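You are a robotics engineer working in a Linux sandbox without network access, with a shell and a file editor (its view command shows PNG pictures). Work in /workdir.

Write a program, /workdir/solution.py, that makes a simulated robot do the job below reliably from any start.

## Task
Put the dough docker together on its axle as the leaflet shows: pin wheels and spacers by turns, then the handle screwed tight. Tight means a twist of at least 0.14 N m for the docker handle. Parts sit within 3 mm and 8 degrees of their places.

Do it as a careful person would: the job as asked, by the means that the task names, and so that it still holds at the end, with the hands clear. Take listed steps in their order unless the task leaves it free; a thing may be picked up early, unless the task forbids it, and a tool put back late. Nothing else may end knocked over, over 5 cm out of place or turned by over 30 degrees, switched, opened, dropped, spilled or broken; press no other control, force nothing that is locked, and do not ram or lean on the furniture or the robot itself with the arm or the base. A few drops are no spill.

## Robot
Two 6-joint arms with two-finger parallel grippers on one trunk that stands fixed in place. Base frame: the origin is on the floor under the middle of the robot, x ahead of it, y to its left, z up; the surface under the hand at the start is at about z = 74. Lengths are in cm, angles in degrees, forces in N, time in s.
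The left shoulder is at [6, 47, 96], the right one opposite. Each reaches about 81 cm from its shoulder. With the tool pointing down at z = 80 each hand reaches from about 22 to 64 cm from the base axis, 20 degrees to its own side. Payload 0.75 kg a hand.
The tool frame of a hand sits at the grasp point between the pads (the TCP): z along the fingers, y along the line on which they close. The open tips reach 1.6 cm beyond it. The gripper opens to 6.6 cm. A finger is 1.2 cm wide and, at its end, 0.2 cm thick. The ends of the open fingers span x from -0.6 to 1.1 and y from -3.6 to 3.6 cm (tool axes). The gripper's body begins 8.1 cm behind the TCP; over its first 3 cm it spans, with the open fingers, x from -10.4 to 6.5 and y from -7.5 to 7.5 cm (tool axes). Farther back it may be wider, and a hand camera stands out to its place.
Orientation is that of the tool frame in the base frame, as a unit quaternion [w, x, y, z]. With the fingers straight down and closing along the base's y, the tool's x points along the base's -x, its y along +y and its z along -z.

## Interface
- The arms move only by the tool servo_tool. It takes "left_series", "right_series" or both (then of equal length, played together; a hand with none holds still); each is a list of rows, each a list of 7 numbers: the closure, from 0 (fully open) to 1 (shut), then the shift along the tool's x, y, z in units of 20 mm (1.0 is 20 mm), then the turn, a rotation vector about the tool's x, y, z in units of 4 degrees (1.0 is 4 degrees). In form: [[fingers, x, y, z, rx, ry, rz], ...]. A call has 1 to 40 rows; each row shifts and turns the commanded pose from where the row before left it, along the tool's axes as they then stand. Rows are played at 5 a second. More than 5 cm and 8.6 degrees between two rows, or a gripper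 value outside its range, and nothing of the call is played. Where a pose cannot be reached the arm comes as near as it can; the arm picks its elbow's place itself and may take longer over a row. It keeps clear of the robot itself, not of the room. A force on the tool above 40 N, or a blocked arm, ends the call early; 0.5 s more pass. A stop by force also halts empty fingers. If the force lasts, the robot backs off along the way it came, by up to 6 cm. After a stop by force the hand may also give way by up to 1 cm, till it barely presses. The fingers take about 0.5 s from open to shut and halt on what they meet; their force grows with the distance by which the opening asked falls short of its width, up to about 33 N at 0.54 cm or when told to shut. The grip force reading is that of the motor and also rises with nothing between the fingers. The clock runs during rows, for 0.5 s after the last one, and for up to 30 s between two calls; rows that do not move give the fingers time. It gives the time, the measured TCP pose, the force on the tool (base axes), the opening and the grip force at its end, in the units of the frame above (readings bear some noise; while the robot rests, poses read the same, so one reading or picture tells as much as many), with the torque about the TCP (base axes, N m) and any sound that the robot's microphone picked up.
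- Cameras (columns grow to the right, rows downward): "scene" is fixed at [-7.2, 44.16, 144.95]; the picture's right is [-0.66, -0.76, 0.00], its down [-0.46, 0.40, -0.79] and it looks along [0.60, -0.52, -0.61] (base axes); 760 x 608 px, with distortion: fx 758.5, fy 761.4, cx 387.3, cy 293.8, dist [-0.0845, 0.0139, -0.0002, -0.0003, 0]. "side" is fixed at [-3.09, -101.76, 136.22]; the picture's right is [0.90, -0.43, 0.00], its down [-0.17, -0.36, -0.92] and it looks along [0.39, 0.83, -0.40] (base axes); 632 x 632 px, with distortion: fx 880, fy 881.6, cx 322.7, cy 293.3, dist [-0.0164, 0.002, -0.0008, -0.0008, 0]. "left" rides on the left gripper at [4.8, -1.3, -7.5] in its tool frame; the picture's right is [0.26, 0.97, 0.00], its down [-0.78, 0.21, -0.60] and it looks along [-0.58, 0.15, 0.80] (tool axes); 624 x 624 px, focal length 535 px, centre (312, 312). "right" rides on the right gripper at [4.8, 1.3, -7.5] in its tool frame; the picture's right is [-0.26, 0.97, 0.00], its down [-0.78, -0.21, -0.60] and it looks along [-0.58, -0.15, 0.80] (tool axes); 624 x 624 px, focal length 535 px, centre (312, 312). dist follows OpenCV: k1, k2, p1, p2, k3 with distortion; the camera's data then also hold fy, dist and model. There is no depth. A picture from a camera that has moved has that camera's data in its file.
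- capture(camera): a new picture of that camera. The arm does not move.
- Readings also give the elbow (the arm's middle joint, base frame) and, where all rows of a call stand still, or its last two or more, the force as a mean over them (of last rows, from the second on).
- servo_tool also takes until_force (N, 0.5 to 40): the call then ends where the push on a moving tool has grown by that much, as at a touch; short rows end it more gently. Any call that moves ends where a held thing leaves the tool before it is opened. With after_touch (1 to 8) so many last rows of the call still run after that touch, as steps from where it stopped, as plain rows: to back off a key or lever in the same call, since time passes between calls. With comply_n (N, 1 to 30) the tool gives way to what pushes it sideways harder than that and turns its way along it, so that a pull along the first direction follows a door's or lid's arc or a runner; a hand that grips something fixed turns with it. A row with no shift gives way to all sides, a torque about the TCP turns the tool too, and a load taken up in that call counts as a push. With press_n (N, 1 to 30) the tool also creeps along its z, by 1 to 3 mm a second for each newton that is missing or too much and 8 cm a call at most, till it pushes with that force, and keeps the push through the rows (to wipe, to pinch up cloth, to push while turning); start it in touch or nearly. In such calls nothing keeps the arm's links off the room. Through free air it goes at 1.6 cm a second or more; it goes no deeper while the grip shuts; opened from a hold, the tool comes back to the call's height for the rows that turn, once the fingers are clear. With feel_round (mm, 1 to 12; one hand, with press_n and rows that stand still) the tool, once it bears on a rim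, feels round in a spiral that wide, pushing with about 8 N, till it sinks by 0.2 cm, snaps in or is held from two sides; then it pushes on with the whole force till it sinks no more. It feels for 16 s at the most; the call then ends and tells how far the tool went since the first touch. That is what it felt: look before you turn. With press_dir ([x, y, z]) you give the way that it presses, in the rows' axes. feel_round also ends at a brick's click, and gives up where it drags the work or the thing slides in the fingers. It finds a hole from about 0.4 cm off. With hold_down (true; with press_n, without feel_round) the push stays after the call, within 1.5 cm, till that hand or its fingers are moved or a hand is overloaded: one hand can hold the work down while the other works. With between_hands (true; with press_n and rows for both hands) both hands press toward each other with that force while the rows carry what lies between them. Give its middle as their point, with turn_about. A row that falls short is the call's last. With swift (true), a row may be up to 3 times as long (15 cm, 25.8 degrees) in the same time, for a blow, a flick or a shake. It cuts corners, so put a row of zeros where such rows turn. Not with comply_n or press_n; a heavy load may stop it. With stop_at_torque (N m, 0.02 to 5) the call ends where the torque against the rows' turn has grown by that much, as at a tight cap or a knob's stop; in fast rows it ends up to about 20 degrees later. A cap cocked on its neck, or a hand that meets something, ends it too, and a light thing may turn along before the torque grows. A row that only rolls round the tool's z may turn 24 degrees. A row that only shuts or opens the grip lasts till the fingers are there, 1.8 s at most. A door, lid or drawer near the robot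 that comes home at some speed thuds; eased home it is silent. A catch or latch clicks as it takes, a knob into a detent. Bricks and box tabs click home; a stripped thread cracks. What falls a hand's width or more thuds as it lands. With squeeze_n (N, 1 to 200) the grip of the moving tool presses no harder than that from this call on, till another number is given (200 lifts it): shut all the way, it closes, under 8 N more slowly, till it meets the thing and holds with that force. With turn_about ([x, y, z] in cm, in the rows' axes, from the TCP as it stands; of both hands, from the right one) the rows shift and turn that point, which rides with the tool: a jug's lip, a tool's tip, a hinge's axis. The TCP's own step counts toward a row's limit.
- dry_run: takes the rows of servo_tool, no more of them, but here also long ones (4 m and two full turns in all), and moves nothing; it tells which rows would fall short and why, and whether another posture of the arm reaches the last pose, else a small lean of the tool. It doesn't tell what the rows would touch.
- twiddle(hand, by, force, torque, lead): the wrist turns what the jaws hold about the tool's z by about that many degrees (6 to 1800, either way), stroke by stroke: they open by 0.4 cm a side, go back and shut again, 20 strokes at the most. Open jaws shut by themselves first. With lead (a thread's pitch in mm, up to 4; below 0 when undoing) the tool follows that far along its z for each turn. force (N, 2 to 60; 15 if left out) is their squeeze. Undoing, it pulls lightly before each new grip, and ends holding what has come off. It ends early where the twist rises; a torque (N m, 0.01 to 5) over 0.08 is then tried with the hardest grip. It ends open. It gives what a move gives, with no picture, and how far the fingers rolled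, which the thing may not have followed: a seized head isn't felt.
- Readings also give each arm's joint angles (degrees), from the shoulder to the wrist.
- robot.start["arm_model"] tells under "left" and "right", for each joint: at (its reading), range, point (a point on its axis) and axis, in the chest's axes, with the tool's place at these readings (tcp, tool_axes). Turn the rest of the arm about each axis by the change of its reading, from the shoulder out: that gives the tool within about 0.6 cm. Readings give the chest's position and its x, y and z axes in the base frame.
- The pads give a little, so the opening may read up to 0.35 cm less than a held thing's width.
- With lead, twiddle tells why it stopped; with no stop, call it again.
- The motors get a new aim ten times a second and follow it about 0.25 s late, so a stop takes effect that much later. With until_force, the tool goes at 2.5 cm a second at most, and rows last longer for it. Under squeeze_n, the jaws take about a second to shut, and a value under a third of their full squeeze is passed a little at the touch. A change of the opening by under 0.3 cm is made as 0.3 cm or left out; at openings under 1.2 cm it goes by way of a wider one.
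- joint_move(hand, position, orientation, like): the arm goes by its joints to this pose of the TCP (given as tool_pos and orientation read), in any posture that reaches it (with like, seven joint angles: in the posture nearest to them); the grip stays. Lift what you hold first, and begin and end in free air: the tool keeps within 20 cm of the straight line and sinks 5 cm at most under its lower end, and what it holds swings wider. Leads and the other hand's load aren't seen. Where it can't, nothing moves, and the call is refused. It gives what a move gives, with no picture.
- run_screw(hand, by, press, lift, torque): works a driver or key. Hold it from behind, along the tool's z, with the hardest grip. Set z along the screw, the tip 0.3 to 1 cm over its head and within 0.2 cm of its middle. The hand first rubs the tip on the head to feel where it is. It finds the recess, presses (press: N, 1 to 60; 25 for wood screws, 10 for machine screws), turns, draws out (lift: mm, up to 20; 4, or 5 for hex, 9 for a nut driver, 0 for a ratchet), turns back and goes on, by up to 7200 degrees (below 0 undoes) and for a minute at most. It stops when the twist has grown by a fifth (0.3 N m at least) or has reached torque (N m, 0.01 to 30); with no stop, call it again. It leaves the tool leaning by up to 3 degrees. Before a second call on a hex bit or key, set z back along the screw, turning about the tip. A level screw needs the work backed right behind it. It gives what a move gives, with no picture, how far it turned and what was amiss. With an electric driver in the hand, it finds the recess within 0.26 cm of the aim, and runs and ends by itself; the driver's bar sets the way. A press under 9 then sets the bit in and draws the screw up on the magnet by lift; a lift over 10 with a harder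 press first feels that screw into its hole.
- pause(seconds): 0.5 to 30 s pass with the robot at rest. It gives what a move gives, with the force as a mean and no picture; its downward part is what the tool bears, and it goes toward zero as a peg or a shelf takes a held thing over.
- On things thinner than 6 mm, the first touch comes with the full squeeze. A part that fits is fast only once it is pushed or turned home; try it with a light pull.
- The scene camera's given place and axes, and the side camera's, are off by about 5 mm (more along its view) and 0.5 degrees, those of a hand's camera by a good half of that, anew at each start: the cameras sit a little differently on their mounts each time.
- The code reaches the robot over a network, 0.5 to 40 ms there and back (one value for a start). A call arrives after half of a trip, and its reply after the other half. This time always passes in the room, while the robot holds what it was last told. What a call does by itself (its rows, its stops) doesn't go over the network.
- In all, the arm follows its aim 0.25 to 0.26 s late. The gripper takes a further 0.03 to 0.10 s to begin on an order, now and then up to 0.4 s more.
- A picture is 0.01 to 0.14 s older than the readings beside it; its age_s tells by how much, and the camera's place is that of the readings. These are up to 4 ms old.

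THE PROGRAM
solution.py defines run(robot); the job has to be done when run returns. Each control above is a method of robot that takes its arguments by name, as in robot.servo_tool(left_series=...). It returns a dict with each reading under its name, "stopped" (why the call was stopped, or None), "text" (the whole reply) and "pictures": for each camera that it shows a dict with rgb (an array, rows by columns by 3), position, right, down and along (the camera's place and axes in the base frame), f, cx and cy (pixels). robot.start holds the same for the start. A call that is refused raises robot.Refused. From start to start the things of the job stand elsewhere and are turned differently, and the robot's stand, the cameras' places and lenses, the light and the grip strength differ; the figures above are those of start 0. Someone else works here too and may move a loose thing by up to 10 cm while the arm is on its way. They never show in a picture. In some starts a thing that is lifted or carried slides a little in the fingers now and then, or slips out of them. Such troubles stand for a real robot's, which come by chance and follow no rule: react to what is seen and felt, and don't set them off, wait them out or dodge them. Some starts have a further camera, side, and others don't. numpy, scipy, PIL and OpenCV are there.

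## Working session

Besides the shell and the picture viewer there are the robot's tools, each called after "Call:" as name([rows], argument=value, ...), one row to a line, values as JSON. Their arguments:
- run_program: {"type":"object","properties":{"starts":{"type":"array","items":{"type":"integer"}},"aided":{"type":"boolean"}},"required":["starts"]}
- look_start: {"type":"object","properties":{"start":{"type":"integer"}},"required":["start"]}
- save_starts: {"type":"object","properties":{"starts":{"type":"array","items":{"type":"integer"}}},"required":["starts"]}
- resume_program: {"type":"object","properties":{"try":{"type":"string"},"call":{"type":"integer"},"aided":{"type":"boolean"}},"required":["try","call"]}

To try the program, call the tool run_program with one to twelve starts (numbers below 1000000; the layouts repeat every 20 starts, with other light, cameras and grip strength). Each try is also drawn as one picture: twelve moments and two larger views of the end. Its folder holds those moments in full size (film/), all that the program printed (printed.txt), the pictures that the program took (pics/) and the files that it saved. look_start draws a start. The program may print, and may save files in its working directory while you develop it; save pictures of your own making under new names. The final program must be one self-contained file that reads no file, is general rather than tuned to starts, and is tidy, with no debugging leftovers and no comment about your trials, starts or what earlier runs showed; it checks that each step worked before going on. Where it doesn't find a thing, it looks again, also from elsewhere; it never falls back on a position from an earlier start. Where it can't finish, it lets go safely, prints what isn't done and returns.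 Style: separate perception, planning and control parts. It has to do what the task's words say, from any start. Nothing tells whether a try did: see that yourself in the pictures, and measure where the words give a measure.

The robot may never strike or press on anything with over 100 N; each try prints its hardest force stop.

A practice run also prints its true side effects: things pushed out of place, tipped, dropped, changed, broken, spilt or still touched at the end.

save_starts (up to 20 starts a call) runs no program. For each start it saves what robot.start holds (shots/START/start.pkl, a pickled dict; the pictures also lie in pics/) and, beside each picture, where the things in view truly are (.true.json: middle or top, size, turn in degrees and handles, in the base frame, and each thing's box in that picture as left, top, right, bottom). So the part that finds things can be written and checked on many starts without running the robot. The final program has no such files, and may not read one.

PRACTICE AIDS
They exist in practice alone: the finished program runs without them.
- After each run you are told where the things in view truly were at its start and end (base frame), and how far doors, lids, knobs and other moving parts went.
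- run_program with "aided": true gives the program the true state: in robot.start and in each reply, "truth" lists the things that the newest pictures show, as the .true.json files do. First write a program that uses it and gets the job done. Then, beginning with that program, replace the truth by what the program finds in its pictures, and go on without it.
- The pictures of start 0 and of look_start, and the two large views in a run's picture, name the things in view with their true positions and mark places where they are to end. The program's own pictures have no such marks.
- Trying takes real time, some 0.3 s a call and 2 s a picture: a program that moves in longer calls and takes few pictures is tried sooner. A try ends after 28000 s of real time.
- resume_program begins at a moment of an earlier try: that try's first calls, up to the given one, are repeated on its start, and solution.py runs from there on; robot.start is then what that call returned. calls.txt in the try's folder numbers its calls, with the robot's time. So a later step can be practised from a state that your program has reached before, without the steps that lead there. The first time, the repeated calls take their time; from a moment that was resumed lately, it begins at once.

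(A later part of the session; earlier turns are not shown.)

Call:
run_program(starts=[100,101,102,105,106,107,108,109,110,111,112,113], aided=true)

```text
start 100: the program ran to its end; ended at 718 s after 452 calls; force stops 0; side effects: none; picture: runs/014_start100/film.png
truly, at the start (base frame, cm): pin wheel middle [38.5, 14.0, 76.7], turned -96.0 degrees; spacer middle [48.1, -23.4, 76.5], turned -10.0 degrees; pin wheel middle [47.3, 13.2, 76.7], turned -85.0 degrees; spacer middle [46.6, -31.3, 76.5], turned -10.0 degrees; pin wheel middle [56.1, 12.3, 76.7], turned -74.0 degrees; spacer middle [55.4, -24.8, 76.5], turned -10.0 degrees; pin wheel middle [43.8, 22.8, 76.7], turned -63.0 degrees; spacer middle [54.0, -32.6, 76.5], turned -10.0 degrees; pin wheel middle [52.6, 21.9, 76.7], turned -52.0 degrees; docker handle middle [63.1, -30.2, 79.8], turned -100.0 degrees; docker axle middle [50.5, -5.5, 84.9], turned -90.0 degrees; peg board middle [47.8, 17.8, 75.4], turned -96.0 degrees; peg board middle [55.2, -28.8, 75.4], turned -100.0 degrees
truly, at the end (base frame, cm): pin wheel middle [50.5, -5.5, 83.1], turned -122.0 degrees; spacer middle [50.5, -5.5, 89.0], turned -25.0 degrees; pin wheel middle [50.5, -5.5, 87.8], turned 177.0 degrees; spacer middle [50.5, -5.5, 91.4], turned -43.0 degrees; pin wheel middle [50.5, -5.5, 85.5], turned -137.0 degrees; spacer middle [50.5, -5.5, 84.3], turned 2.0 degrees; pin wheel middle [50.4, -5.5, 92.6], turned -149.0 degrees; spacer middle [50.5, -5.5, 86.7], turned 3.0 degrees; pin wheel middle [50.5, -5.5, 90.2], turned 12.0 degrees; docker handle middle [50.5, -5.5, 97.4], turned -49.0 degrees; peg board middle [55.1, -28.8, 75.4], turned -100.0 degrees; peg board middle [47.7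, 17.8, 75.4], turned -96.0 degrees
452 The dough docker is put together and its handle is tight.

start 101: the program ran to its end; ended at 474 s after 351 calls; force stops 0; side effects: none; picture: runs/014_start101/film.png
truly, at the start (base frame, cm): pin wheel middle [30.8, 4.9, 76.7], turned -87.0 degrees; spacer middle [32.5, -27.3, 76.5], turned -12.0 degrees; pin wheel middle [39.6, 5.4, 76.7], turned -76.0 degrees; spacer middle [30.9, -35.1, 76.5], turned -12.0 degrees; pin wheel middle [48.4, 5.9, 76.7], turned -65.0 degrees; spacer middle [39.9, -28.8, 76.5], turned -12.0 degrees; pin wheel middle [34.7, 14.4, 76.7], turned -54.0 degrees; spacer middle [38.3, -36.6, 76.5], turned -12.0 degrees; pin wheel middle [43.5, 14.8, 76.7], turned -43.0 degrees; docker handle middle [47.4, -34.4, 79.8], turned -102.0 degrees; docker axle middle [45.5, -15.5, 84.9], turned -90.0 degrees; peg board middle [39.3, 10.0, 75.4], turned -87.0 degrees; peg board middle [39.6, -32.8, 75.4], turned -102.0 degrees
truly, at the end (base frame, cm): pin wheel middle [45.5, -15.5, 85.5], turned -136.0 degrees; spacer middle [45.5, -15.5, 89.0], turned 64.0 degrees; pin wheel middle [45.5, -15.5, 87.8], turned -90.0 degrees; spacer middle [45.5, -15.5, 91.4], turned 93.0 degrees; pin wheel middle [45.5, -15.5, 90.2], turned -76.0 degrees; spacer middle [45.5, -15.5, 84.3], turned 65.0 degrees; pin wheel middle [45.6, -15.5, 83.1], turned -90.0 degrees; spacer middle [45.5, -15.5, 86.7], turned 79.0 degrees; pin wheel middle [45.5, -15.5, 92.6], turned -60.0 degrees; docker handle middle [45.5, -15.5, 97.9], turned -45.0 degrees; docker axle middle [45.5, -15.5, 84.9], turned -90.0 degrees; peg board middle [39.5, -32.8, 75.4], turned -102.0 degrees; docker leaflet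 middle [75.0, -26.6, 87.3], turned -103.0 degrees; peg board middle [39.2, 9.8, 75.4], turned -88.0 degrees
345 Trying again, as the robot refused a move (row 1 steps farther than a row can; nothing moved).
345 Trying again, as the robot refused a move (row 1 steps farther than a row can; nothing moved).
345 Trying again, as the robot refused a move (row 1 steps farther than a row can; nothing moved).
345 Trying again, as the robot refused a move (row 1 steps farther than a row can; nothing moved).
345 Trying again, as the robot refused a move (row 1 steps farther than a row can; nothing moved).
345 Stopped, as the robot refused a move (row 1 steps farther than a row can; nothing moved).

start 102: the program ran to its end; ended at 716 s after 421 calls; force stops 0; side effects: none; picture: runs/014_start102/film.png
truly, at the start (base frame, cm): pin wheel middle [28.8, 7.5, 76.7], turned -64.0 degrees; spacer middle [26.7, -24.9, 76.5], turned 6.0 degrees; pin wheel middle [36.7, 11.4, 76.7], turned -53.0 degrees; spacer middle [27.6, -32.9, 76.5], turned 6.0 degrees; pin wheel middle [44.6, 15.3, 76.7], turned -42.0 degrees; spacer middle [34.2, -24.2, 76.5], turned 6.0 degrees; pin wheel middle [28.7, 17.7, 76.7], turned -31.0 degrees; spacer middle [35.0, -32.1, 76.5], turned 6.0 degrees; pin wheel middle [36.6, 21.6, 76.7], turned -20.0 degrees; docker handle middle [43.1, -27.3, 79.8], turned -84.0 degrees; docker axle middle [35.5, -10.5, 84.9], turned -90.0 degrees; peg board middle [35.1, -28.1, 75.4], turned -84.0 degrees; peg board middle [34.7, 15.5, 75.4], turned -64.0 degrees; docker leaflet middle [65.3, -13.6, 87.3], turned -101.0 degrees
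truly, at the end (base frame, cm): pin wheel middle [35.5, -10.5, 85.5], turned -78.0 degrees; spacer middle [35.5, -10.5, 86.7], turned -70.0 degrees; pin wheel middle [35.5, -10.5, 83.1], turned -33.0 degrees; spacer middle [35.5, -10.5, 91.4], turned -72.0 degrees; pin wheel middle [35.5, -10.5, 90.2], turned -109.0 degrees; spacer middle [35.5, -10.5, 84.3], turned 92.0 degrees; pin wheel middle [35.5, -10.5, 87.8], turned -63.0 degrees; spacer middle [35.5, -10.5, 89.0], turned -44.0 degrees; pin wheel middle [35.5, -10.5, 92.6], turned -155.0 degrees; docker handle middle [35.5, -10.5, 97.4], turned -47.0 degrees; peg board middle [35.0, -28.2, 75.4], turned -84.0 degrees; peg board middle [34.5, 15.4, 75.4], turned -64.0 degrees; docker axle middle [35.5, -10.5, 84.9], turned -93.0 degrees
421 The dough docker is put together and its handle is tight.

start 105: the program ran to its end; ended at 828 s after 541 calls; force stops 0; side effects: dk spacer0 on the floor; picture: runs/014_start105/film.png
truly, at the start (base frame, cm): pin wheel middle [31.8, -4.5, 76.7], turned -105.0 degrees; spacer middle [28.0, -36.8, 76.5], turned -10.0 degrees; pin wheel middle [40.3, -6.7, 76.7], turned -94.0 degrees; spacer middle [26.6, -44.6, 76.5], turned -10.0 degrees; pin wheel middle [48.8, -9.0, 76.7], turned -83.0 degrees; spacer middle [35.3, -38.1, 76.5], turned -10.0 degrees; pin wheel middle [38.4, 3.3, 76.7], turned -72.0 degrees; spacer middle [34.0, -45.9, 76.5], turned -10.0 degrees; pin wheel middle [46.9, 1.1, 76.7], turned -61.0 degrees; docker handle middle [43.0, -43.5, 79.8], turned -100.0 degrees; docker axle middle [40.5, -20.5, 84.9], turned -90.0 degrees; peg board middle [41.5, -2.3, 75.4], turned -105.0 degrees; peg board middle [35.1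, -42.1, 75.4], turned -100.0 degrees; docker leaflet middle [73.6, -11.2, 87.3], turned -85.0 degrees
truly, at the end (base frame, cm): pin wheel middle [40.5, -20.5, 90.3], turned -105.0 degrees; pin wheel middle [40.3, -6.8, 76.7], turned -93.0 degrees; spacer middle [40.5, -20.5, 89.1], turned 113.0 degrees; pin wheel middle [40.5, -20.5, 83.1], turned -90.0 degrees; spacer middle [40.5, -20.5, 84.3], turned 80.0 degrees; pin wheel middle [40.5, -20.5, 85.5], turned -103.0 degrees; spacer middle [40.5, -20.5, 86.7], turned -56.0 degrees; pin wheel middle [40.5, -20.5, 87.9], turned -59.0 degrees; docker handle middle [42.9, -43.5, 79.8], turned -100.0 degrees; peg board middle [35.0, -42.1, 75.4], turned -100.0 degrees; docker axle middle [40.5, -20.5, 84.9], turned -90.0 degrees
201 Trying again, as the spacer slipped out of the fingers.
274 Trying again, as a place is out of both arms' reach.
329 Trying again, as a place is out of both arms' reach.
382 Trying again, as a place is out of both arms' reach.
435 Trying again, as a place is out of both arms' reach.
488 Trying again, as a place is out of both arms' reach.
541 Stopped, as a place is out of both arms' reach.

start 106: the program ran to its end; ended at 769 s after 509 calls; force stops 0; side effects: none; picture: runs/014_start106/film.png
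truly, at the start (base frame, cm): pin wheel middle [34.2, 6.4, 76.7], turned -77.0 degrees; spacer middle [34.1, -24.4, 76.5], turned -1.0 degrees; pin wheel middle [42.7, 8.4, 76.7], turned -66.0 degrees; spacer middle [33.9, -32.4, 76.5], turned -1.0 degrees; pin wheel middle [51.3, 10.3, 76.7], turned -55.0 degrees; spacer middle [41.6, -24.6, 76.5], turned -1.0 degrees; pin wheel middle [36.4, 16.3, 76.7], turned -44.0 degrees; spacer middle [41.4, -32.6, 76.5], turned -1.0 degrees; pin wheel middle [44.9, 18.3, 76.7], turned -33.0 degrees; docker handle middle [50.0, -28.8, 79.8], turned -91.0 degrees; docker axle middle [45.5, -5.5, 84.9], turned -90.0 degrees; peg board middle [42.0, -28.6, 75.4], turned -91.0 degrees; peg board middle [41.7, 12.8, 75.4], turned -77.0 degrees; docker leaflet middle [71.8, -10.8, 87.3], turned -88.0 degrees
truly, at the end (base frame, cm): pin wheel middle [45.5, -5.5, 85.5], turned -78.0 degrees; spacer middle [45.5, -5.5, 89.0], turned -49.0 degrees; pin wheel middle [45.5, -5.5, 83.1], turned -63.0 degrees; spacer middle [45.5, -5.5, 91.4], turned -48.0 degrees; pin wheel middle [45.5, -5.5, 87.8], turned -33.0 degrees; spacer middle [45.5, -5.5, 84.3], turned -22.0 degrees; pin wheel middle [45.5, -5.5, 90.2], turned -48.0 degrees; spacer middle [45.5, -5.5, 86.7], turned -23.0 degrees; pin wheel middle [45.5, -5.5, 92.6], turned 28.0 degrees; docker handle middle [45.5, -5.5, 97.4], turned -46.0 degrees; peg board middle [41.9, -28.7, 75.4], turned -91.0 degrees
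509 The dough docker is put together and its handle is tight.

start 107: the program ran to its end; ended at 723 s after 464 calls; force stops 0; side effects: none; picture: runs/014_start107/film.png
truly, at the start (base frame, cm): pin wheel middle [32.5, 9.7, 76.7], turned -63.0 degrees; spacer middle [29.3, -26.6, 76.5], turned 15.0 degrees; pin wheel middle [40.3, 13.7, 76.7], turned -52.0 degrees; spacer middle [31.4, -34.4, 76.5], turned 15.0 degrees; pin wheel middle [48.1, 17.7, 76.7], turned -41.0 degrees; spacer middle [36.6, -24.7, 76.5], turned 15.0 degrees; pin wheel middle [32.2, 19.8, 76.7], turned -30.0 degrees; spacer middle [38.7, -32.4, 76.5], turned 15.0 degrees; pin wheel middle [40.0, 23.9, 76.7], turned -19.0 degrees; docker handle middle [45.8, -26.3, 79.8], turned -75.0 degrees; docker axle middle [35.5, -5.5, 84.9], turned -90.0 degrees; peg board middle [38.2, 17.8, 75.4], turned -63.0 degrees; docker leaflet middle [65.8, -4.5, 87.3], turned -89.0 degrees; peg board middle [38.1, -28.4, 75.4], turned -75.0 degrees
truly, at the end (base frame, cm): pin wheel middle [35.5, -5.5, 83.1], turned -93.0 degrees; spacer middle [35.5, -5.5, 89.0], turned 102.0 degrees; pin wheel middle [35.5, -5.5, 85.5], turned -78.0 degrees; spacer middle [35.5, -5.5, 91.4], turned -33.0 degrees; pin wheel middle [35.5, -5.5, 87.8], turned -33.0 degrees; spacer middle [35.5, -5.5, 84.3], turned 87.0 degrees; pin wheel middle [35.5, -5.5, 92.6], turned -36.0 degrees; spacer middle [35.5, -5.5, 86.7], turned 78.0 degrees; pin wheel middle [35.5, -5.5, 90.2], turned -78.0 degrees; docker handle middle [35.5, -5.5, 97.4], turned -33.0 degrees; peg board middle [37.9, -28.5, 75.4], turned -75.0 degrees; peg board middle [38.1, 17.5, 75.4], turned -62.0 degrees
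464 The dough docker is put together and its handle is tight.

start 108: the program ran to its end; ended at 634 s after 404 calls; force stops 0; side effects: none; picture: runs/014_start108/film.png
truly, at the start (base frame, cm): pin wheel middle [28.8, 5.0, 76.7], turned -120.0 degrees; spacer middle [33.3, -26.1, 76.5], turned -25.0 degrees; pin wheel middle [36.4, 0.7, 76.7], turned -109.0 degrees; spacer middle [29.8, -33.3, 76.5], turned -25.0 degrees; pin wheel middle [44.1, -3.7, 76.7], turned -98.0 degrees; spacer middle [40.0, -29.3, 76.5], turned -25.0 degrees; pin wheel middle [37.2, 10.8, 76.7], turned -87.0 degrees; spacer middle [36.6, -36.5, 76.5], turned -25.0 degrees; pin wheel middle [44.8, 6.5, 76.7], turned -76.0 degrees; docker handle middle [46.0, -36.6, 79.8], turned -115.0 degrees; docker axle middle [40.5, -15.5, 84.9], turned -90.0 degrees; peg board middle [38.7, 4.7, 75.4], turned -120.0 degrees; peg board middle [38.8, -33.1, 75.4], turned -115.0 degrees; docker leaflet middle [73.5, -5.1, 87.3], turned -98.0 degrees
truly, at the end (base frame, cm): pin wheel middle [40.5, -15.5, 90.2], turned -169.0 degrees; spacer middle [40.5, -15.5, 86.7], turned -89.0 degrees; pin wheel middle [40.5, -15.5, 87.8], turned -123.0 degrees; spacer middle [40.5, -15.5, 91.4], turned -89.0 degrees; pin wheel middle [40.5, -15.5, 92.6], turned -34.0 degrees; spacer middle [40.5, -15.5, 84.3], turned -29.0 degrees; pin wheel middle [40.5, -15.5, 85.5], turned -139.0 degrees; spacer middle [40.5, -15.5, 89.0], turned 62.0 degrees; pin wheel middle [40.5, -15.5, 83.1], turned -63.0 degrees; docker handle middle [40.5, -15.5, 97.4], turned -48.0 degrees; peg board middle [38.6, -33.2, 75.4], turned -116.0 degrees; docker axle middle [40.5, -15.5, 84.9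], turned -93.0 degrees
404 The dough docker is put together and its handle is tight.

start 109: the program ran to its end; ended at 432 s after 315 calls; force stops 0; side effects: none; picture: runs/014_start109/film.png
truly, at the start (base frame, cm): pin wheel middle [32.0, -3.7, 76.7], turned -81.0 degrees; spacer middle [42.5, -28.4, 76.5], turned -33.0 degrees; pin wheel middle [40.7, -2.4, 76.7], turned -70.0 degrees; spacer middle [38.1, -35.1, 76.5], turned -33.0 degrees; pin wheel middle [49.4, -1.0, 76.7], turned -59.0 degrees; spacer middle [48.8, -32.5, 76.5], turned -33.0 degrees; pin wheel middle [35.0, 6.1, 76.7], turned -48.0 degrees; spacer middle [44.4, -39.2, 76.5], turned -33.0 degrees; pin wheel middle [43.7, 7.4, 76.7], turned -37.0 degrees; docker handle middle [53.7, -40.5, 79.8], turned -123.0 degrees; peg board middle [40.0, 2.2, 75.4], turned -81.0 degrees; docker axle middle [45.5, -15.5, 84.9], turned -90.0 degrees; peg board middle [47.0, -36.1, 75.4], turned -123.0 degrees
truly, at the end (base frame, cm): pin wheel middle [45.5, -15.5, 92.6], turned -121.0 degrees; spacer middle [45.5, -15.5, 86.7], turned -48.0 degrees; pin wheel middle [45.5, -15.6, 90.2], turned -75.0 degrees; spacer middle [45.5, -15.6, 91.4], turned -30.0 degrees; pin wheel middle [45.5, -15.6, 83.1], turned -61.0 degrees; spacer middle [45.5, -15.5, 84.3], turned -3.0 degrees; pin wheel middle [45.5, -15.5, 85.5], turned -75.0 degrees; spacer middle [45.4, -15.5, 89.0], turned 41.0 degrees; pin wheel middle [45.5, -15.5, 87.8], turned -60.0 degrees; docker handle middle [45.5, -15.6, 97.9], turned -45.0 degrees; docker axle middle [45.5, -15.6, 84.9], turned -90.0 degrees; peg board middle [40.1, 2.3, 75.4], turned -81.0 degrees; peg board middle [46.9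, -36.2, 75.4], turned -123.0 degrees; docker leaflet middle [77.4, -15.9, 87.3], turned -97.0 degrees
309 Trying again, as the robot refused a move (row 1 steps farther than a row can; nothing moved).
309 Trying again, as the robot refused a move (row 1 steps farther than a row can; nothing moved).
309 Trying again, as the robot refused a move (row 1 steps farther than a row can; nothing moved).
309 Trying again, as the robot refused a move (row 1 steps farther than a row can; nothing moved).
309 Trying again, as the robot refused a move (row 1 steps farther than a row can; nothing moved).
309 Stopped, as the robot refused a move (row 1 steps farther than a row can; nothing moved).

start 110: the program ran to its end; ended at 673 s after 430 calls; force stops 0; side effects: none; picture: runs/014_start110/film.png
truly, at the start (base frame, cm): pin wheel middle [32.7, -4.9, 76.7], turned -77.0 degrees; spacer middle [32.0, -44.1, 76.5], turned 19.0 degrees; pin wheel middle [41.3, -2.9, 76.7], turned -66.0 degrees; spacer middle [34.7, -51.6, 76.5], turned 19.0 degrees; pin wheel middle [49.9, -1.0, 76.7], turned -55.0 degrees; spacer middle [39.1, -41.6, 76.5], turned 19.0 degrees; pin wheel middle [35.0, 5.1, 76.7], turned -44.0 degrees; spacer middle [41.8, -49.1, 76.5], turned 19.0 degrees; pin wheel middle [43.6, 7.0, 76.7], turned -33.0 degrees; docker handle middle [48.5, -42.5, 79.8], turned -71.0 degrees; docker axle middle [40.5, -20.5, 84.9], turned -90.0 degrees; peg board middle [40.3, 1.6, 75.4], turned -77.0 degrees; peg board middle [40.9, -45.2, 75.4], turned -71.0 degrees; docker leaflet middle [71.3, -20.1, 87.3], turned -95.0 degrees
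truly, at the end (base frame, cm): pin wheel middle [40.5, -20.5, 92.6], turned -63.0 degrees; spacer middle [40.5, -20.5, 91.4], turned 119.0 degrees; pin wheel middle [40.5, -20.5, 85.5], turned -78.0 degrees; spacer middle [40.5, -20.5, 89.0], turned 137.0 degrees; pin wheel middle [40.5, -20.5, 83.1], turned -92.0 degrees; spacer middle [40.5, -20.5, 84.3], turned 108.0 degrees; pin wheel middle [40.5, -20.5, 90.2], turned -78.0 degrees; spacer middle [40.5, -20.5, 86.7], turned 45.0 degrees; pin wheel middle [40.5, -20.5, 87.8], turned -33.0 degrees; docker handle middle [40.5, -20.5, 97.4], turned -62.0 degrees; peg board middle [40.8, -45.2, 75.4], turned -71.0 degrees; docker axle middle [40.5, -20.5, 84.9], turned -93.0 degrees
430 The dough docker is put together and its handle is tight.

start 111: the program ran to its end; ended at 702 s after 432 calls; force stops 0; side effects: none; picture: runs/014_start111/film.png
truly, at the start (base frame, cm): pin wheel middle [30.0, 7.6, 76.7], turned -81.0 degrees; spacer middle [26.8, -32.2, 76.5], turned -1.0 degrees; pin wheel middle [38.7, 9.1, 76.7], turned -70.0 degrees; spacer middle [26.6, -40.2, 76.5], turned -1.0 degrees; pin wheel middle [47.4, 10.5, 76.7], turned -59.0 degrees; spacer middle [34.3, -32.4, 76.5], turned -1.0 degrees; pin wheel middle [32.9, 17.4, 76.7], turned -48.0 degrees; spacer middle [34.1, -40.4, 76.5], turned -1.0 degrees; pin wheel middle [41.6, 18.9, 76.7], turned -37.0 degrees; docker handle middle [42.7, -36.6, 79.8], turned -91.0 degrees; docker axle middle [35.5, -10.5, 84.9], turned -90.0 degrees; peg board middle [38.0, 13.6, 75.4], turned -81.0 degrees; peg board middle [34.7, -36.4, 75.4], turned -91.0 degrees
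truly, at the end (base frame, cm): pin wheel middle [35.5, -10.5, 85.5], turned -76.0 degrees; spacer middle [35.5, -10.5, 89.0], turned -78.0 degrees; pin wheel middle [35.5, -10.5, 87.8], turned -93.0 degrees; spacer middle [35.5, -10.5, 91.4], turned -64.0 degrees; pin wheel middle [35.5, -10.5, 83.1], turned -122.0 degrees; spacer middle [35.5, -10.5, 84.3], turned 87.0 degrees; pin wheel middle [35.5, -10.5, 90.2], turned -46.0 degrees; spacer middle [35.5, -10.5, 86.7], turned -49.0 degrees; pin wheel middle [35.5, -10.5, 92.6], turned 1.0 degrees; docker handle middle [35.5, -10.5, 97.4], turned -46.0 degrees; peg board middle [34.4, -36.5, 75.4], turned -91.0 degrees; docker axle middle [35.5, -10.5, 84.9], turned -93.0 degrees; peg board middle [38.0, 13.6, 75.4], turned -81.0 degrees
432 The dough docker is put together and its handle is tight.

start 112: the program ran to its end; ended at 668 s after 409 calls; force stops 0; side effects: none; picture: runs/014_start112/film.png
truly, at the start (base frame, cm): pin wheel middle [30.7, -1.7, 76.7], turned -108.0 degrees; spacer middle [31.4, -41.6, 76.5], turned 14.0 degrees; pin wheel middle [39.1, -4.4, 76.7], turned -97.0 degrees; spacer middle [33.2, -49.4, 76.5], turned 14.0 degrees; pin wheel middle [47.4, -7.0, 76.7], turned -86.0 degrees; spacer middle [38.6, -39.8, 76.5], turned 14.0 degrees; pin wheel middle [37.7, 5.7, 76.7], turned -75.0 degrees; spacer middle [40.5, -47.6, 76.5], turned 14.0 degrees; pin wheel middle [46.0, 3.1, 76.7], turned -64.0 degrees; docker handle middle [47.8, -41.7, 79.8], turned -76.0 degrees; docker axle middle [45.5, -25.5, 84.9], turned -90.0 degrees; peg board middle [40.5, 0.0, 75.4], turned -108.0 degrees; peg board middle [40.1, -43.6, 75.4], turned -76.0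 degrees
truly, at the end (base frame, cm): pin wheel middle [45.5, -25.5, 90.2], turned -108.0 degrees; spacer middle [45.5, -25.5, 91.4], turned 95.0 degrees; pin wheel middle [45.5, -25.5, 87.8], turned -123.0 degrees; spacer middle [45.5, -25.5, 89.0], turned 131.0 degrees; pin wheel middle [45.5, -25.5, 92.6], turned -124.0 degrees; spacer middle [45.5, -25.5, 86.7], turned 88.0 degrees; pin wheel middle [45.5, -25.5, 85.5], turned -106.0 degrees; spacer middle [45.5, -25.5, 84.3], turned 102.0 degrees; pin wheel middle [45.5, -25.5, 83.1], turned -123.0 degrees; docker handle middle [45.5, -25.5, 97.4], turned -62.0 degrees; peg board middle [39.8, -43.7, 75.4], turned -76.0 degrees; docker axle middle [45.5, -25.5, 84.9], turned -93.0 degrees
409 The dough docker is put together and its handle is tight.

start 113: the program ran to its end; ended at 679 s after 428 calls; force stops 0; side effects: none; picture: runs/014_start113/film.png
truly, at the start (base frame, cm): pin wheel middle [28.7, 4.5, 76.7], turned -116.0 degrees; spacer middle [31.3, -38.9, 76.5], turned 11.0 degrees; pin wheel middle [36.6, 0.7, 76.7], turned -105.0 degrees; spacer middle [32.8, -46.8, 76.5], turned 11.0 degrees; pin wheel middle [44.6, -3.2, 76.7], turned -94.0 degrees; spacer middle [38.6, -37.5, 76.5], turned 11.0 degrees; pin wheel middle [36.7, 10.9, 76.7], turned -83.0 degrees; spacer middle [40.1, -45.4, 76.5], turned 11.0 degrees; pin wheel middle [44.6, 7.0, 76.7], turned -72.0 degrees; docker handle middle [47.7, -39.8, 79.8], turned -79.0 degrees; docker axle middle [35.5, -20.5, 84.9], turned -90.0 degrees; peg board middle [38.6, 4.8, 75.4], turned -116.0 degrees; docker leaflet middle [67.7, -17.4, 87.3], turned -88.0 degrees; peg board middle [39.9, -41.3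, 75.4], turned -79.0 degrees
truly, at the end (base frame, cm): pin wheel middle [35.5, -20.5, 92.6], turned -155.0 degrees; spacer middle [35.5, -20.5, 89.0], turned 128.0 degrees; pin wheel middle [35.5, -20.5, 85.5], turned -138.0 degrees; spacer middle [35.5, -20.5, 91.4], turned 162.0 degrees; pin wheel middle [35.5, -20.5, 83.1], turned -153.0 degrees; spacer middle [35.5, -20.5, 84.3], turned 98.0 degrees; pin wheel middle [35.5, -20.5, 87.8], turned -93.0 degrees; spacer middle [35.5, -20.5, 86.7], turned 109.0 degrees; pin wheel middle [35.5, -20.5, 90.2], turned -108.0 degrees; docker handle middle [35.5, -20.5, 97.4], turned -47.0 degrees; peg board middle [39.8, -41.4, 75.4], turned -79.0 degrees; docker axle middle [35.5, -20.5, 84.9], turned -92.0 degrees
428 The dough docker is put together and its handle is tight.
```

```bash
cd /workdir; cat > dev/rep.sh <<'E'
for r in /workdir/runs/$1*; do echo "== ${r##*/}"; grep -E "NOT (left|right)|!!|PRINT|THREAD.*False|TIGHTEN|END|Error" $r/log.txt | grep -v -e "torque grew" -e "is put together" | cut -c1-${2:-170}; done
E
sh dev/rep.sh 014
```

```text
== 014_start100
273    NOT right axle fixed 0.00 sh 0.00 sur -1 [50.13 -5.43 94.98] lean 0.1 yaw -0.2 TRUE [50.5, -5.5, 84.9] -90.0 0
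447 TIGHTEN True friction 0.06 [0.12, 0.18, 0.21, 0.26, 0.28, 0.27, 0.28, 0.42] -4.0
452 END robot time 718.2 real 1710 cpu 57 pics 76
== 014_start101
88    NOT right axle fixed 0.34 sh 0.12 sur -1 [ 45.39 -15.6   94.96] lean 0.1 yaw -0.5 TRUE [45.5, -15.5, 84.9] -90.0 0
187    NOT right axle fixed 0.00 sh 0.00 sur -1 [ 45.46 -15.66  94.95] lean 0.0 yaw -0.8 TRUE [45.5, -15.5, 84.9] -90.0 0
328 THREAD handle False [0. 0. 0.] [-0.04 -0.04  2.38]
345 PRINT Trying again, as the robot refused a move (row 1 steps farther than a row can; nothing moved).
345 PRINT Trying again, as the robot refused a move (row 1 steps farther than a row can; nothing moved).
345 PRINT Trying again, as the robot refused a move (row 1 steps farther than a row can; nothing moved).
345 PRINT Trying again, as the robot refused a move (row 1 steps farther than a row can; nothing moved).
345 PRINT Trying again, as the robot refused a move (row 1 steps farther than a row can; nothing moved).
345 PRINT Stopped, as the robot refused a move (row 1 steps farther than a row can; nothing moved).
345 END robot time 472.5 real 929 cpu 66 pics 77
== 014_start102
221    NOT left axle fixed 0.00 sh 0.00 sur -1 [ 35.   -10.55  94.94] lean 0.0 yaw -0.3 TRUE [35.5, -10.5, 84.9] -90.0 0
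323    NOT right axle fixed 0.00 sh 0.00 sur -1 [ 34.98 -10.57  94.95] lean 0.0 yaw -0.2 TRUE [35.5, -10.5, 84.9] -90.0 0
416 TIGHTEN True friction 0.06 [0.06, 0.23, 0.25, 0.29, 0.28, 0.3, 0.28, 0.56] -10.9
421 END robot time 715.5 real 1727 cpu 95 pics 79
== 014_start105
6    NOT right pin wheel loose 0.08 sh 1.00 sur -1 [54.09  0.06 76.2 ] lean 1.7 yaw 0.4 TRUE [46.9, 1.1, 76.7] -61.0 0
6    NOT right pin wheel loose 0.09 sh 0.80 sur -1 [ 56.52 -10.48  76.17] lean 1.5 yaw 9.4 TRUE [48.8, -9.0, 76.7] -83.0 0
201   !! ['heard: thud', 'stopped in row 4 (right hand): the held thing left the tool; the commanded pose is now the measured one']
201 PRINT Trying again, as the spacer slipped out of the fingers.
206    NOT right spacer fixed 0.24 sh 0.63 sur -1 [ 40.34 -20.19  89.03] lean 0.1 yaw 0.6 TRUE [40.5, -20.5, 86.7] -56.0 0
211    NOT right spacer loose 0.36 sh 1.00 sur -1 [ 36.35 -50.47  75.7 ] lean 0.1 yaw -0.0 TRUE [26.5, -44.7, 76.5] -10.0 0
220    NOT right axle fixed 0.00 sh 0.00 sur -1 [ 40.34 -20.21  94.93] lean 0.0 yaw 0.4 TRUE [40.5, -20.5, 84.9] -90.0 0
274 PRINT Trying again, as a place is out of both arms' reach.
279    NOT right spacer fixed 0.21 sh 0.62 sur -1 [ 40.37 -20.2   91.43] lean 0.1 yaw 0.6 TRUE [40.5, -20.5, 89.1] 113.0 0
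329 PRINT Trying again, as a place is out of both arms' reach.
334    NOT left spacer fixed 0.34 sh 0.59 sur -1 [ 40.34 -20.2   91.43] lean 0.1 yaw 0.6 TRUE [40.5, -20.5, 89.1] 113.0 0
382 PRINT Trying again, as a place is out of both arms' reach.
387    NOT right spacer fixed 0.29 sh 0.62 sur -1 [ 40.38 -20.24  91.42] lean 0.1 yaw 0.5 TRUE [40.5, -20.5, 89.1] 113.0 0
435 PRINT Trying again, as a place is out of both arms' reach.
440    NOT left spacer fixed 0.31 sh 0.60 sur -1 [ 40.37 -20.24  91.42] lean 0.1 yaw 0.5 TRUE [40.5, -20.5, 89.1] 113.0 0
488 PRINT Trying again, as a place is out of both arms' reach.
493    NOT right spacer fixed 0.33 sh 0.63 sur -1 [ 40.4  -20.26  91.42] lean 0.1 yaw 0.5 TRUE [40.5, -20.5, 89.1] 113.0 0
541 PRINT Stopped, as a place is out of both arms' reach.
541 END robot time 827.5 real 1438 cpu 126 pics 187
== 014_start106
84 THREAD spacer False [0. 0. 0.] [-0.12 -0.1   1.24]
124    NOT right axle fixed 0.00 sh 0.00 sur -1 [45.61 -5.   94.94] lean 0.0 yaw 0.5 TRUE [45.5, -5.5, 84.9] -90.0 0
389 THREAD handle False [0. 0. 0.] [-0.01 -0.15  0.74]
504 TIGHTEN True friction 0.08 [0.03, 0.06, 0.27, 0.27, 0.28, 0.51] -4.7
509 END robot time 768.6 real 1805 cpu 71 pics 82
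== 014_start107
22    NOT right axle fixed 0.45 sh 0.20 sur -1 [35.83 -5.6  94.92] lean 0.0 yaw -0.1 TRUE [35.5, -5.5, 84.9] -90.0 0
105    NOT right axle fixed 0.39 sh 0.18 sur -1 [35.88 -5.56 94.92] lean 0.0 yaw -0.1 TRUE [35.5, -5.5, 84.9] -90.0 0
135    NOT right axle fixed 0.00 sh 0.00 sur -1 [35.9  -5.54 94.92] lean 0.0 yaw -0.0 TRUE [35.5, -5.5, 84.9] -90.0 0
206    NOT right axle fixed 0.00 sh 0.00 sur -1 [35.88 -5.53 94.92] lean 0.0 yaw -0.0 TRUE [35.5, -5.5, 84.9] -90.0 0
243    NOT left axle fixed 0.00 sh 0.00 sur -1 [35.86 -5.54 94.92] lean 0.0 yaw -0.0 TRUE [35.5, -5.5, 84.9] -90.0 0
459 TIGHTEN True friction 0.06 [0.1, 0.22, 0.23, 0.28, 0.31, 0.31, 0.27, 0.49] 2.1
464 END robot time 723.1 real 1770 cpu 76 pics 76
== 014_start108
147    NOT right axle fixed 0.00 sh 0.00 sur -1 [ 40.58 -15.13  94.97] lean 0.0 yaw -0.1 TRUE [40.5, -15.5, 84.9] -90.0 0
182    NOT right axle fixed 0.00 sh 0.00 sur -1 [ 40.6  -15.17  94.97] lean 0.0 yaw -0.1 TRUE [40.5, -15.5, 84.9] -90.0 0
304    NOT right axle fixed 0.00 sh 0.00 sur -1 [ 40.63 -15.2   94.97] lean 0.0 yaw 0.0 TRUE [40.5, -15.5, 84.9] -90.0 0
399 TIGHTEN True friction 0.06 [0.19, 0.18, 0.22, 0.25, 0.27, 0.29, 0.31, 0.5] -2.4
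404 END robot time 634.2 real 1528 cpu 68 pics 76
== 014_start109
89    NOT right axle fixed 0.00 sh 0.00 sur -1 [ 45.49 -15.62  94.96] lean 0.1 yaw -0.2 TRUE [45.5, -15.5, 84.9] -90.0 0
180    NOT right axle fixed 0.00 sh 0.00 sur -1 [ 45.55 -15.64  94.96] lean 0.0 yaw -0.0 TRUE [45.5, -15.5, 84.9] -90.0 0
266    NOT right axle fixed 0.15 sh 0.12 sur -1 [ 45.57 -15.64  94.96] lean 0.0 yaw -0.0 TRUE [45.5, -15.5, 84.9] -90.0 0
309 PRINT Trying again, as the robot refused a move (row 1 steps farther than a row can; nothing moved).
309 PRINT Trying again, as the robot refused a move (row 1 steps farther than a row can; nothing moved).
309 PRINT Trying again, as the robot refused a move (row 1 steps farther than a row can; nothing moved).
309 PRINT Trying again, as the robot refused a move (row 1 steps farther than a row can; nothing moved).
309 PRINT Trying again, as the robot refused a move (row 1 steps farther than a row can; nothing moved).
309 PRINT Stopped, as the robot refused a move (row 1 steps farther than a row can; nothing moved).
309 END robot time 429.6 real 854 cpu 60 pics 74
== 014_start110
88    NOT right axle fixed 0.46 sh 0.14 sur -1 [ 40.64 -20.58  94.95] lean 0.0 yaw 0.1 TRUE [40.5, -20.5, 84.9] -90.0 0
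148    NOT right axle fixed 0.00 sh 0.00 sur -1 [ 40.68 -20.59  94.95] lean 0.0 yaw -0.0 TRUE [40.5, -20.5, 84.9] -90.0 0
186    NOT right axle fixed 0.00 sh 0.00 sur -1 [ 40.7  -20.57  94.94] lean 0.0 yaw -0.1 TRUE [40.5, -20.5, 84.9] -90.0 0
425 TIGHTEN True friction 0.06 [0.11, 0.15, 0.18, 0.22, 0.23, 0.27, 0.32, 0.3, 0.28, 0.61] -10.9
430 END robot time 672.6 real 1554 cpu 71 pics 76
== 014_start111
162    NOT right axle fixed 0.00 sh 0.00 sur -1 [ 35.48 -10.64  94.94] lean 0.1 yaw -0.2 TRUE [35.5, -10.5, 84.9] -90.0 0
192    NOT right axle fixed 0.00 sh 0.00 sur -1 [ 35.47 -10.62  94.94] lean 0.1 yaw -0.3 TRUE [35.5, -10.5, 84.9] -90.0 0
223    NOT right axle fixed 0.40 sh 0.17 sur -1 [ 35.47 -10.62  94.94] lean 0.1 yaw -0.3 TRUE [35.5, -10.5, 84.9] -90.0 0
249    NOT right axle fixed 0.00 sh 0.00 sur -1 [ 35.47 -10.61  94.94] lean 0.1 yaw -0.1 TRUE [35.5, -10.5, 84.9] -90.0 0
321    NOT right axle fixed 0.00 sh 0.00 sur -1 [ 35.52 -10.67  94.94] lean 0.1 yaw 0.4 TRUE [35.5, -10.5, 84.9] -90.0 0
427 TIGHTEN True friction 0.07 [0.07, 0.26, 0.27, 0.27, 0.31, 0.29, 0.73] -9.8
432 END robot time 701.5 real 1615 cpu 69 pics 76
== 014_start112
183    NOT right axle fixed 0.00 sh 0.00 sur -1 [ 45.79 -25.71  94.94] lean 0.1 yaw -0.2 TRUE [45.5, -25.5, 84.9] -90.0 0
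309    NOT right axle fixed 0.00 sh 0.00 sur -1 [ 45.8  -25.69  94.94] lean 0.1 yaw -0.5 TRUE [45.5, -25.5, 84.9] -90.0 0
404 TIGHTEN True friction 0.08 [0.09, 0.26, 0.3, 0.3, 0.26, 0.27, 0.78] -3.3
409 END robot time 667.7 real 1675 cpu 87 pics 76
== 014_start113
25    NOT right axle fixed 0.36 sh 0.25 sur -1 [ 35.37 -20.04  94.96] lean 0.0 yaw 0.1 TRUE [35.5, -20.5, 84.9] -90.0 0
327    NOT right axle fixed 0.00 sh 0.00 sur -1 [ 35.48 -20.06  94.95] lean 0.1 yaw 0.0 TRUE [35.5, -20.5, 84.9] -90.0 0
423 TIGHTEN True friction 0.05 [0.11, 0.28, 0.27, 0.24, 0.29, 0.31, 0.71] -1.7
428 END robot time 679.4 real 1526 cpu 73 pics 77
```

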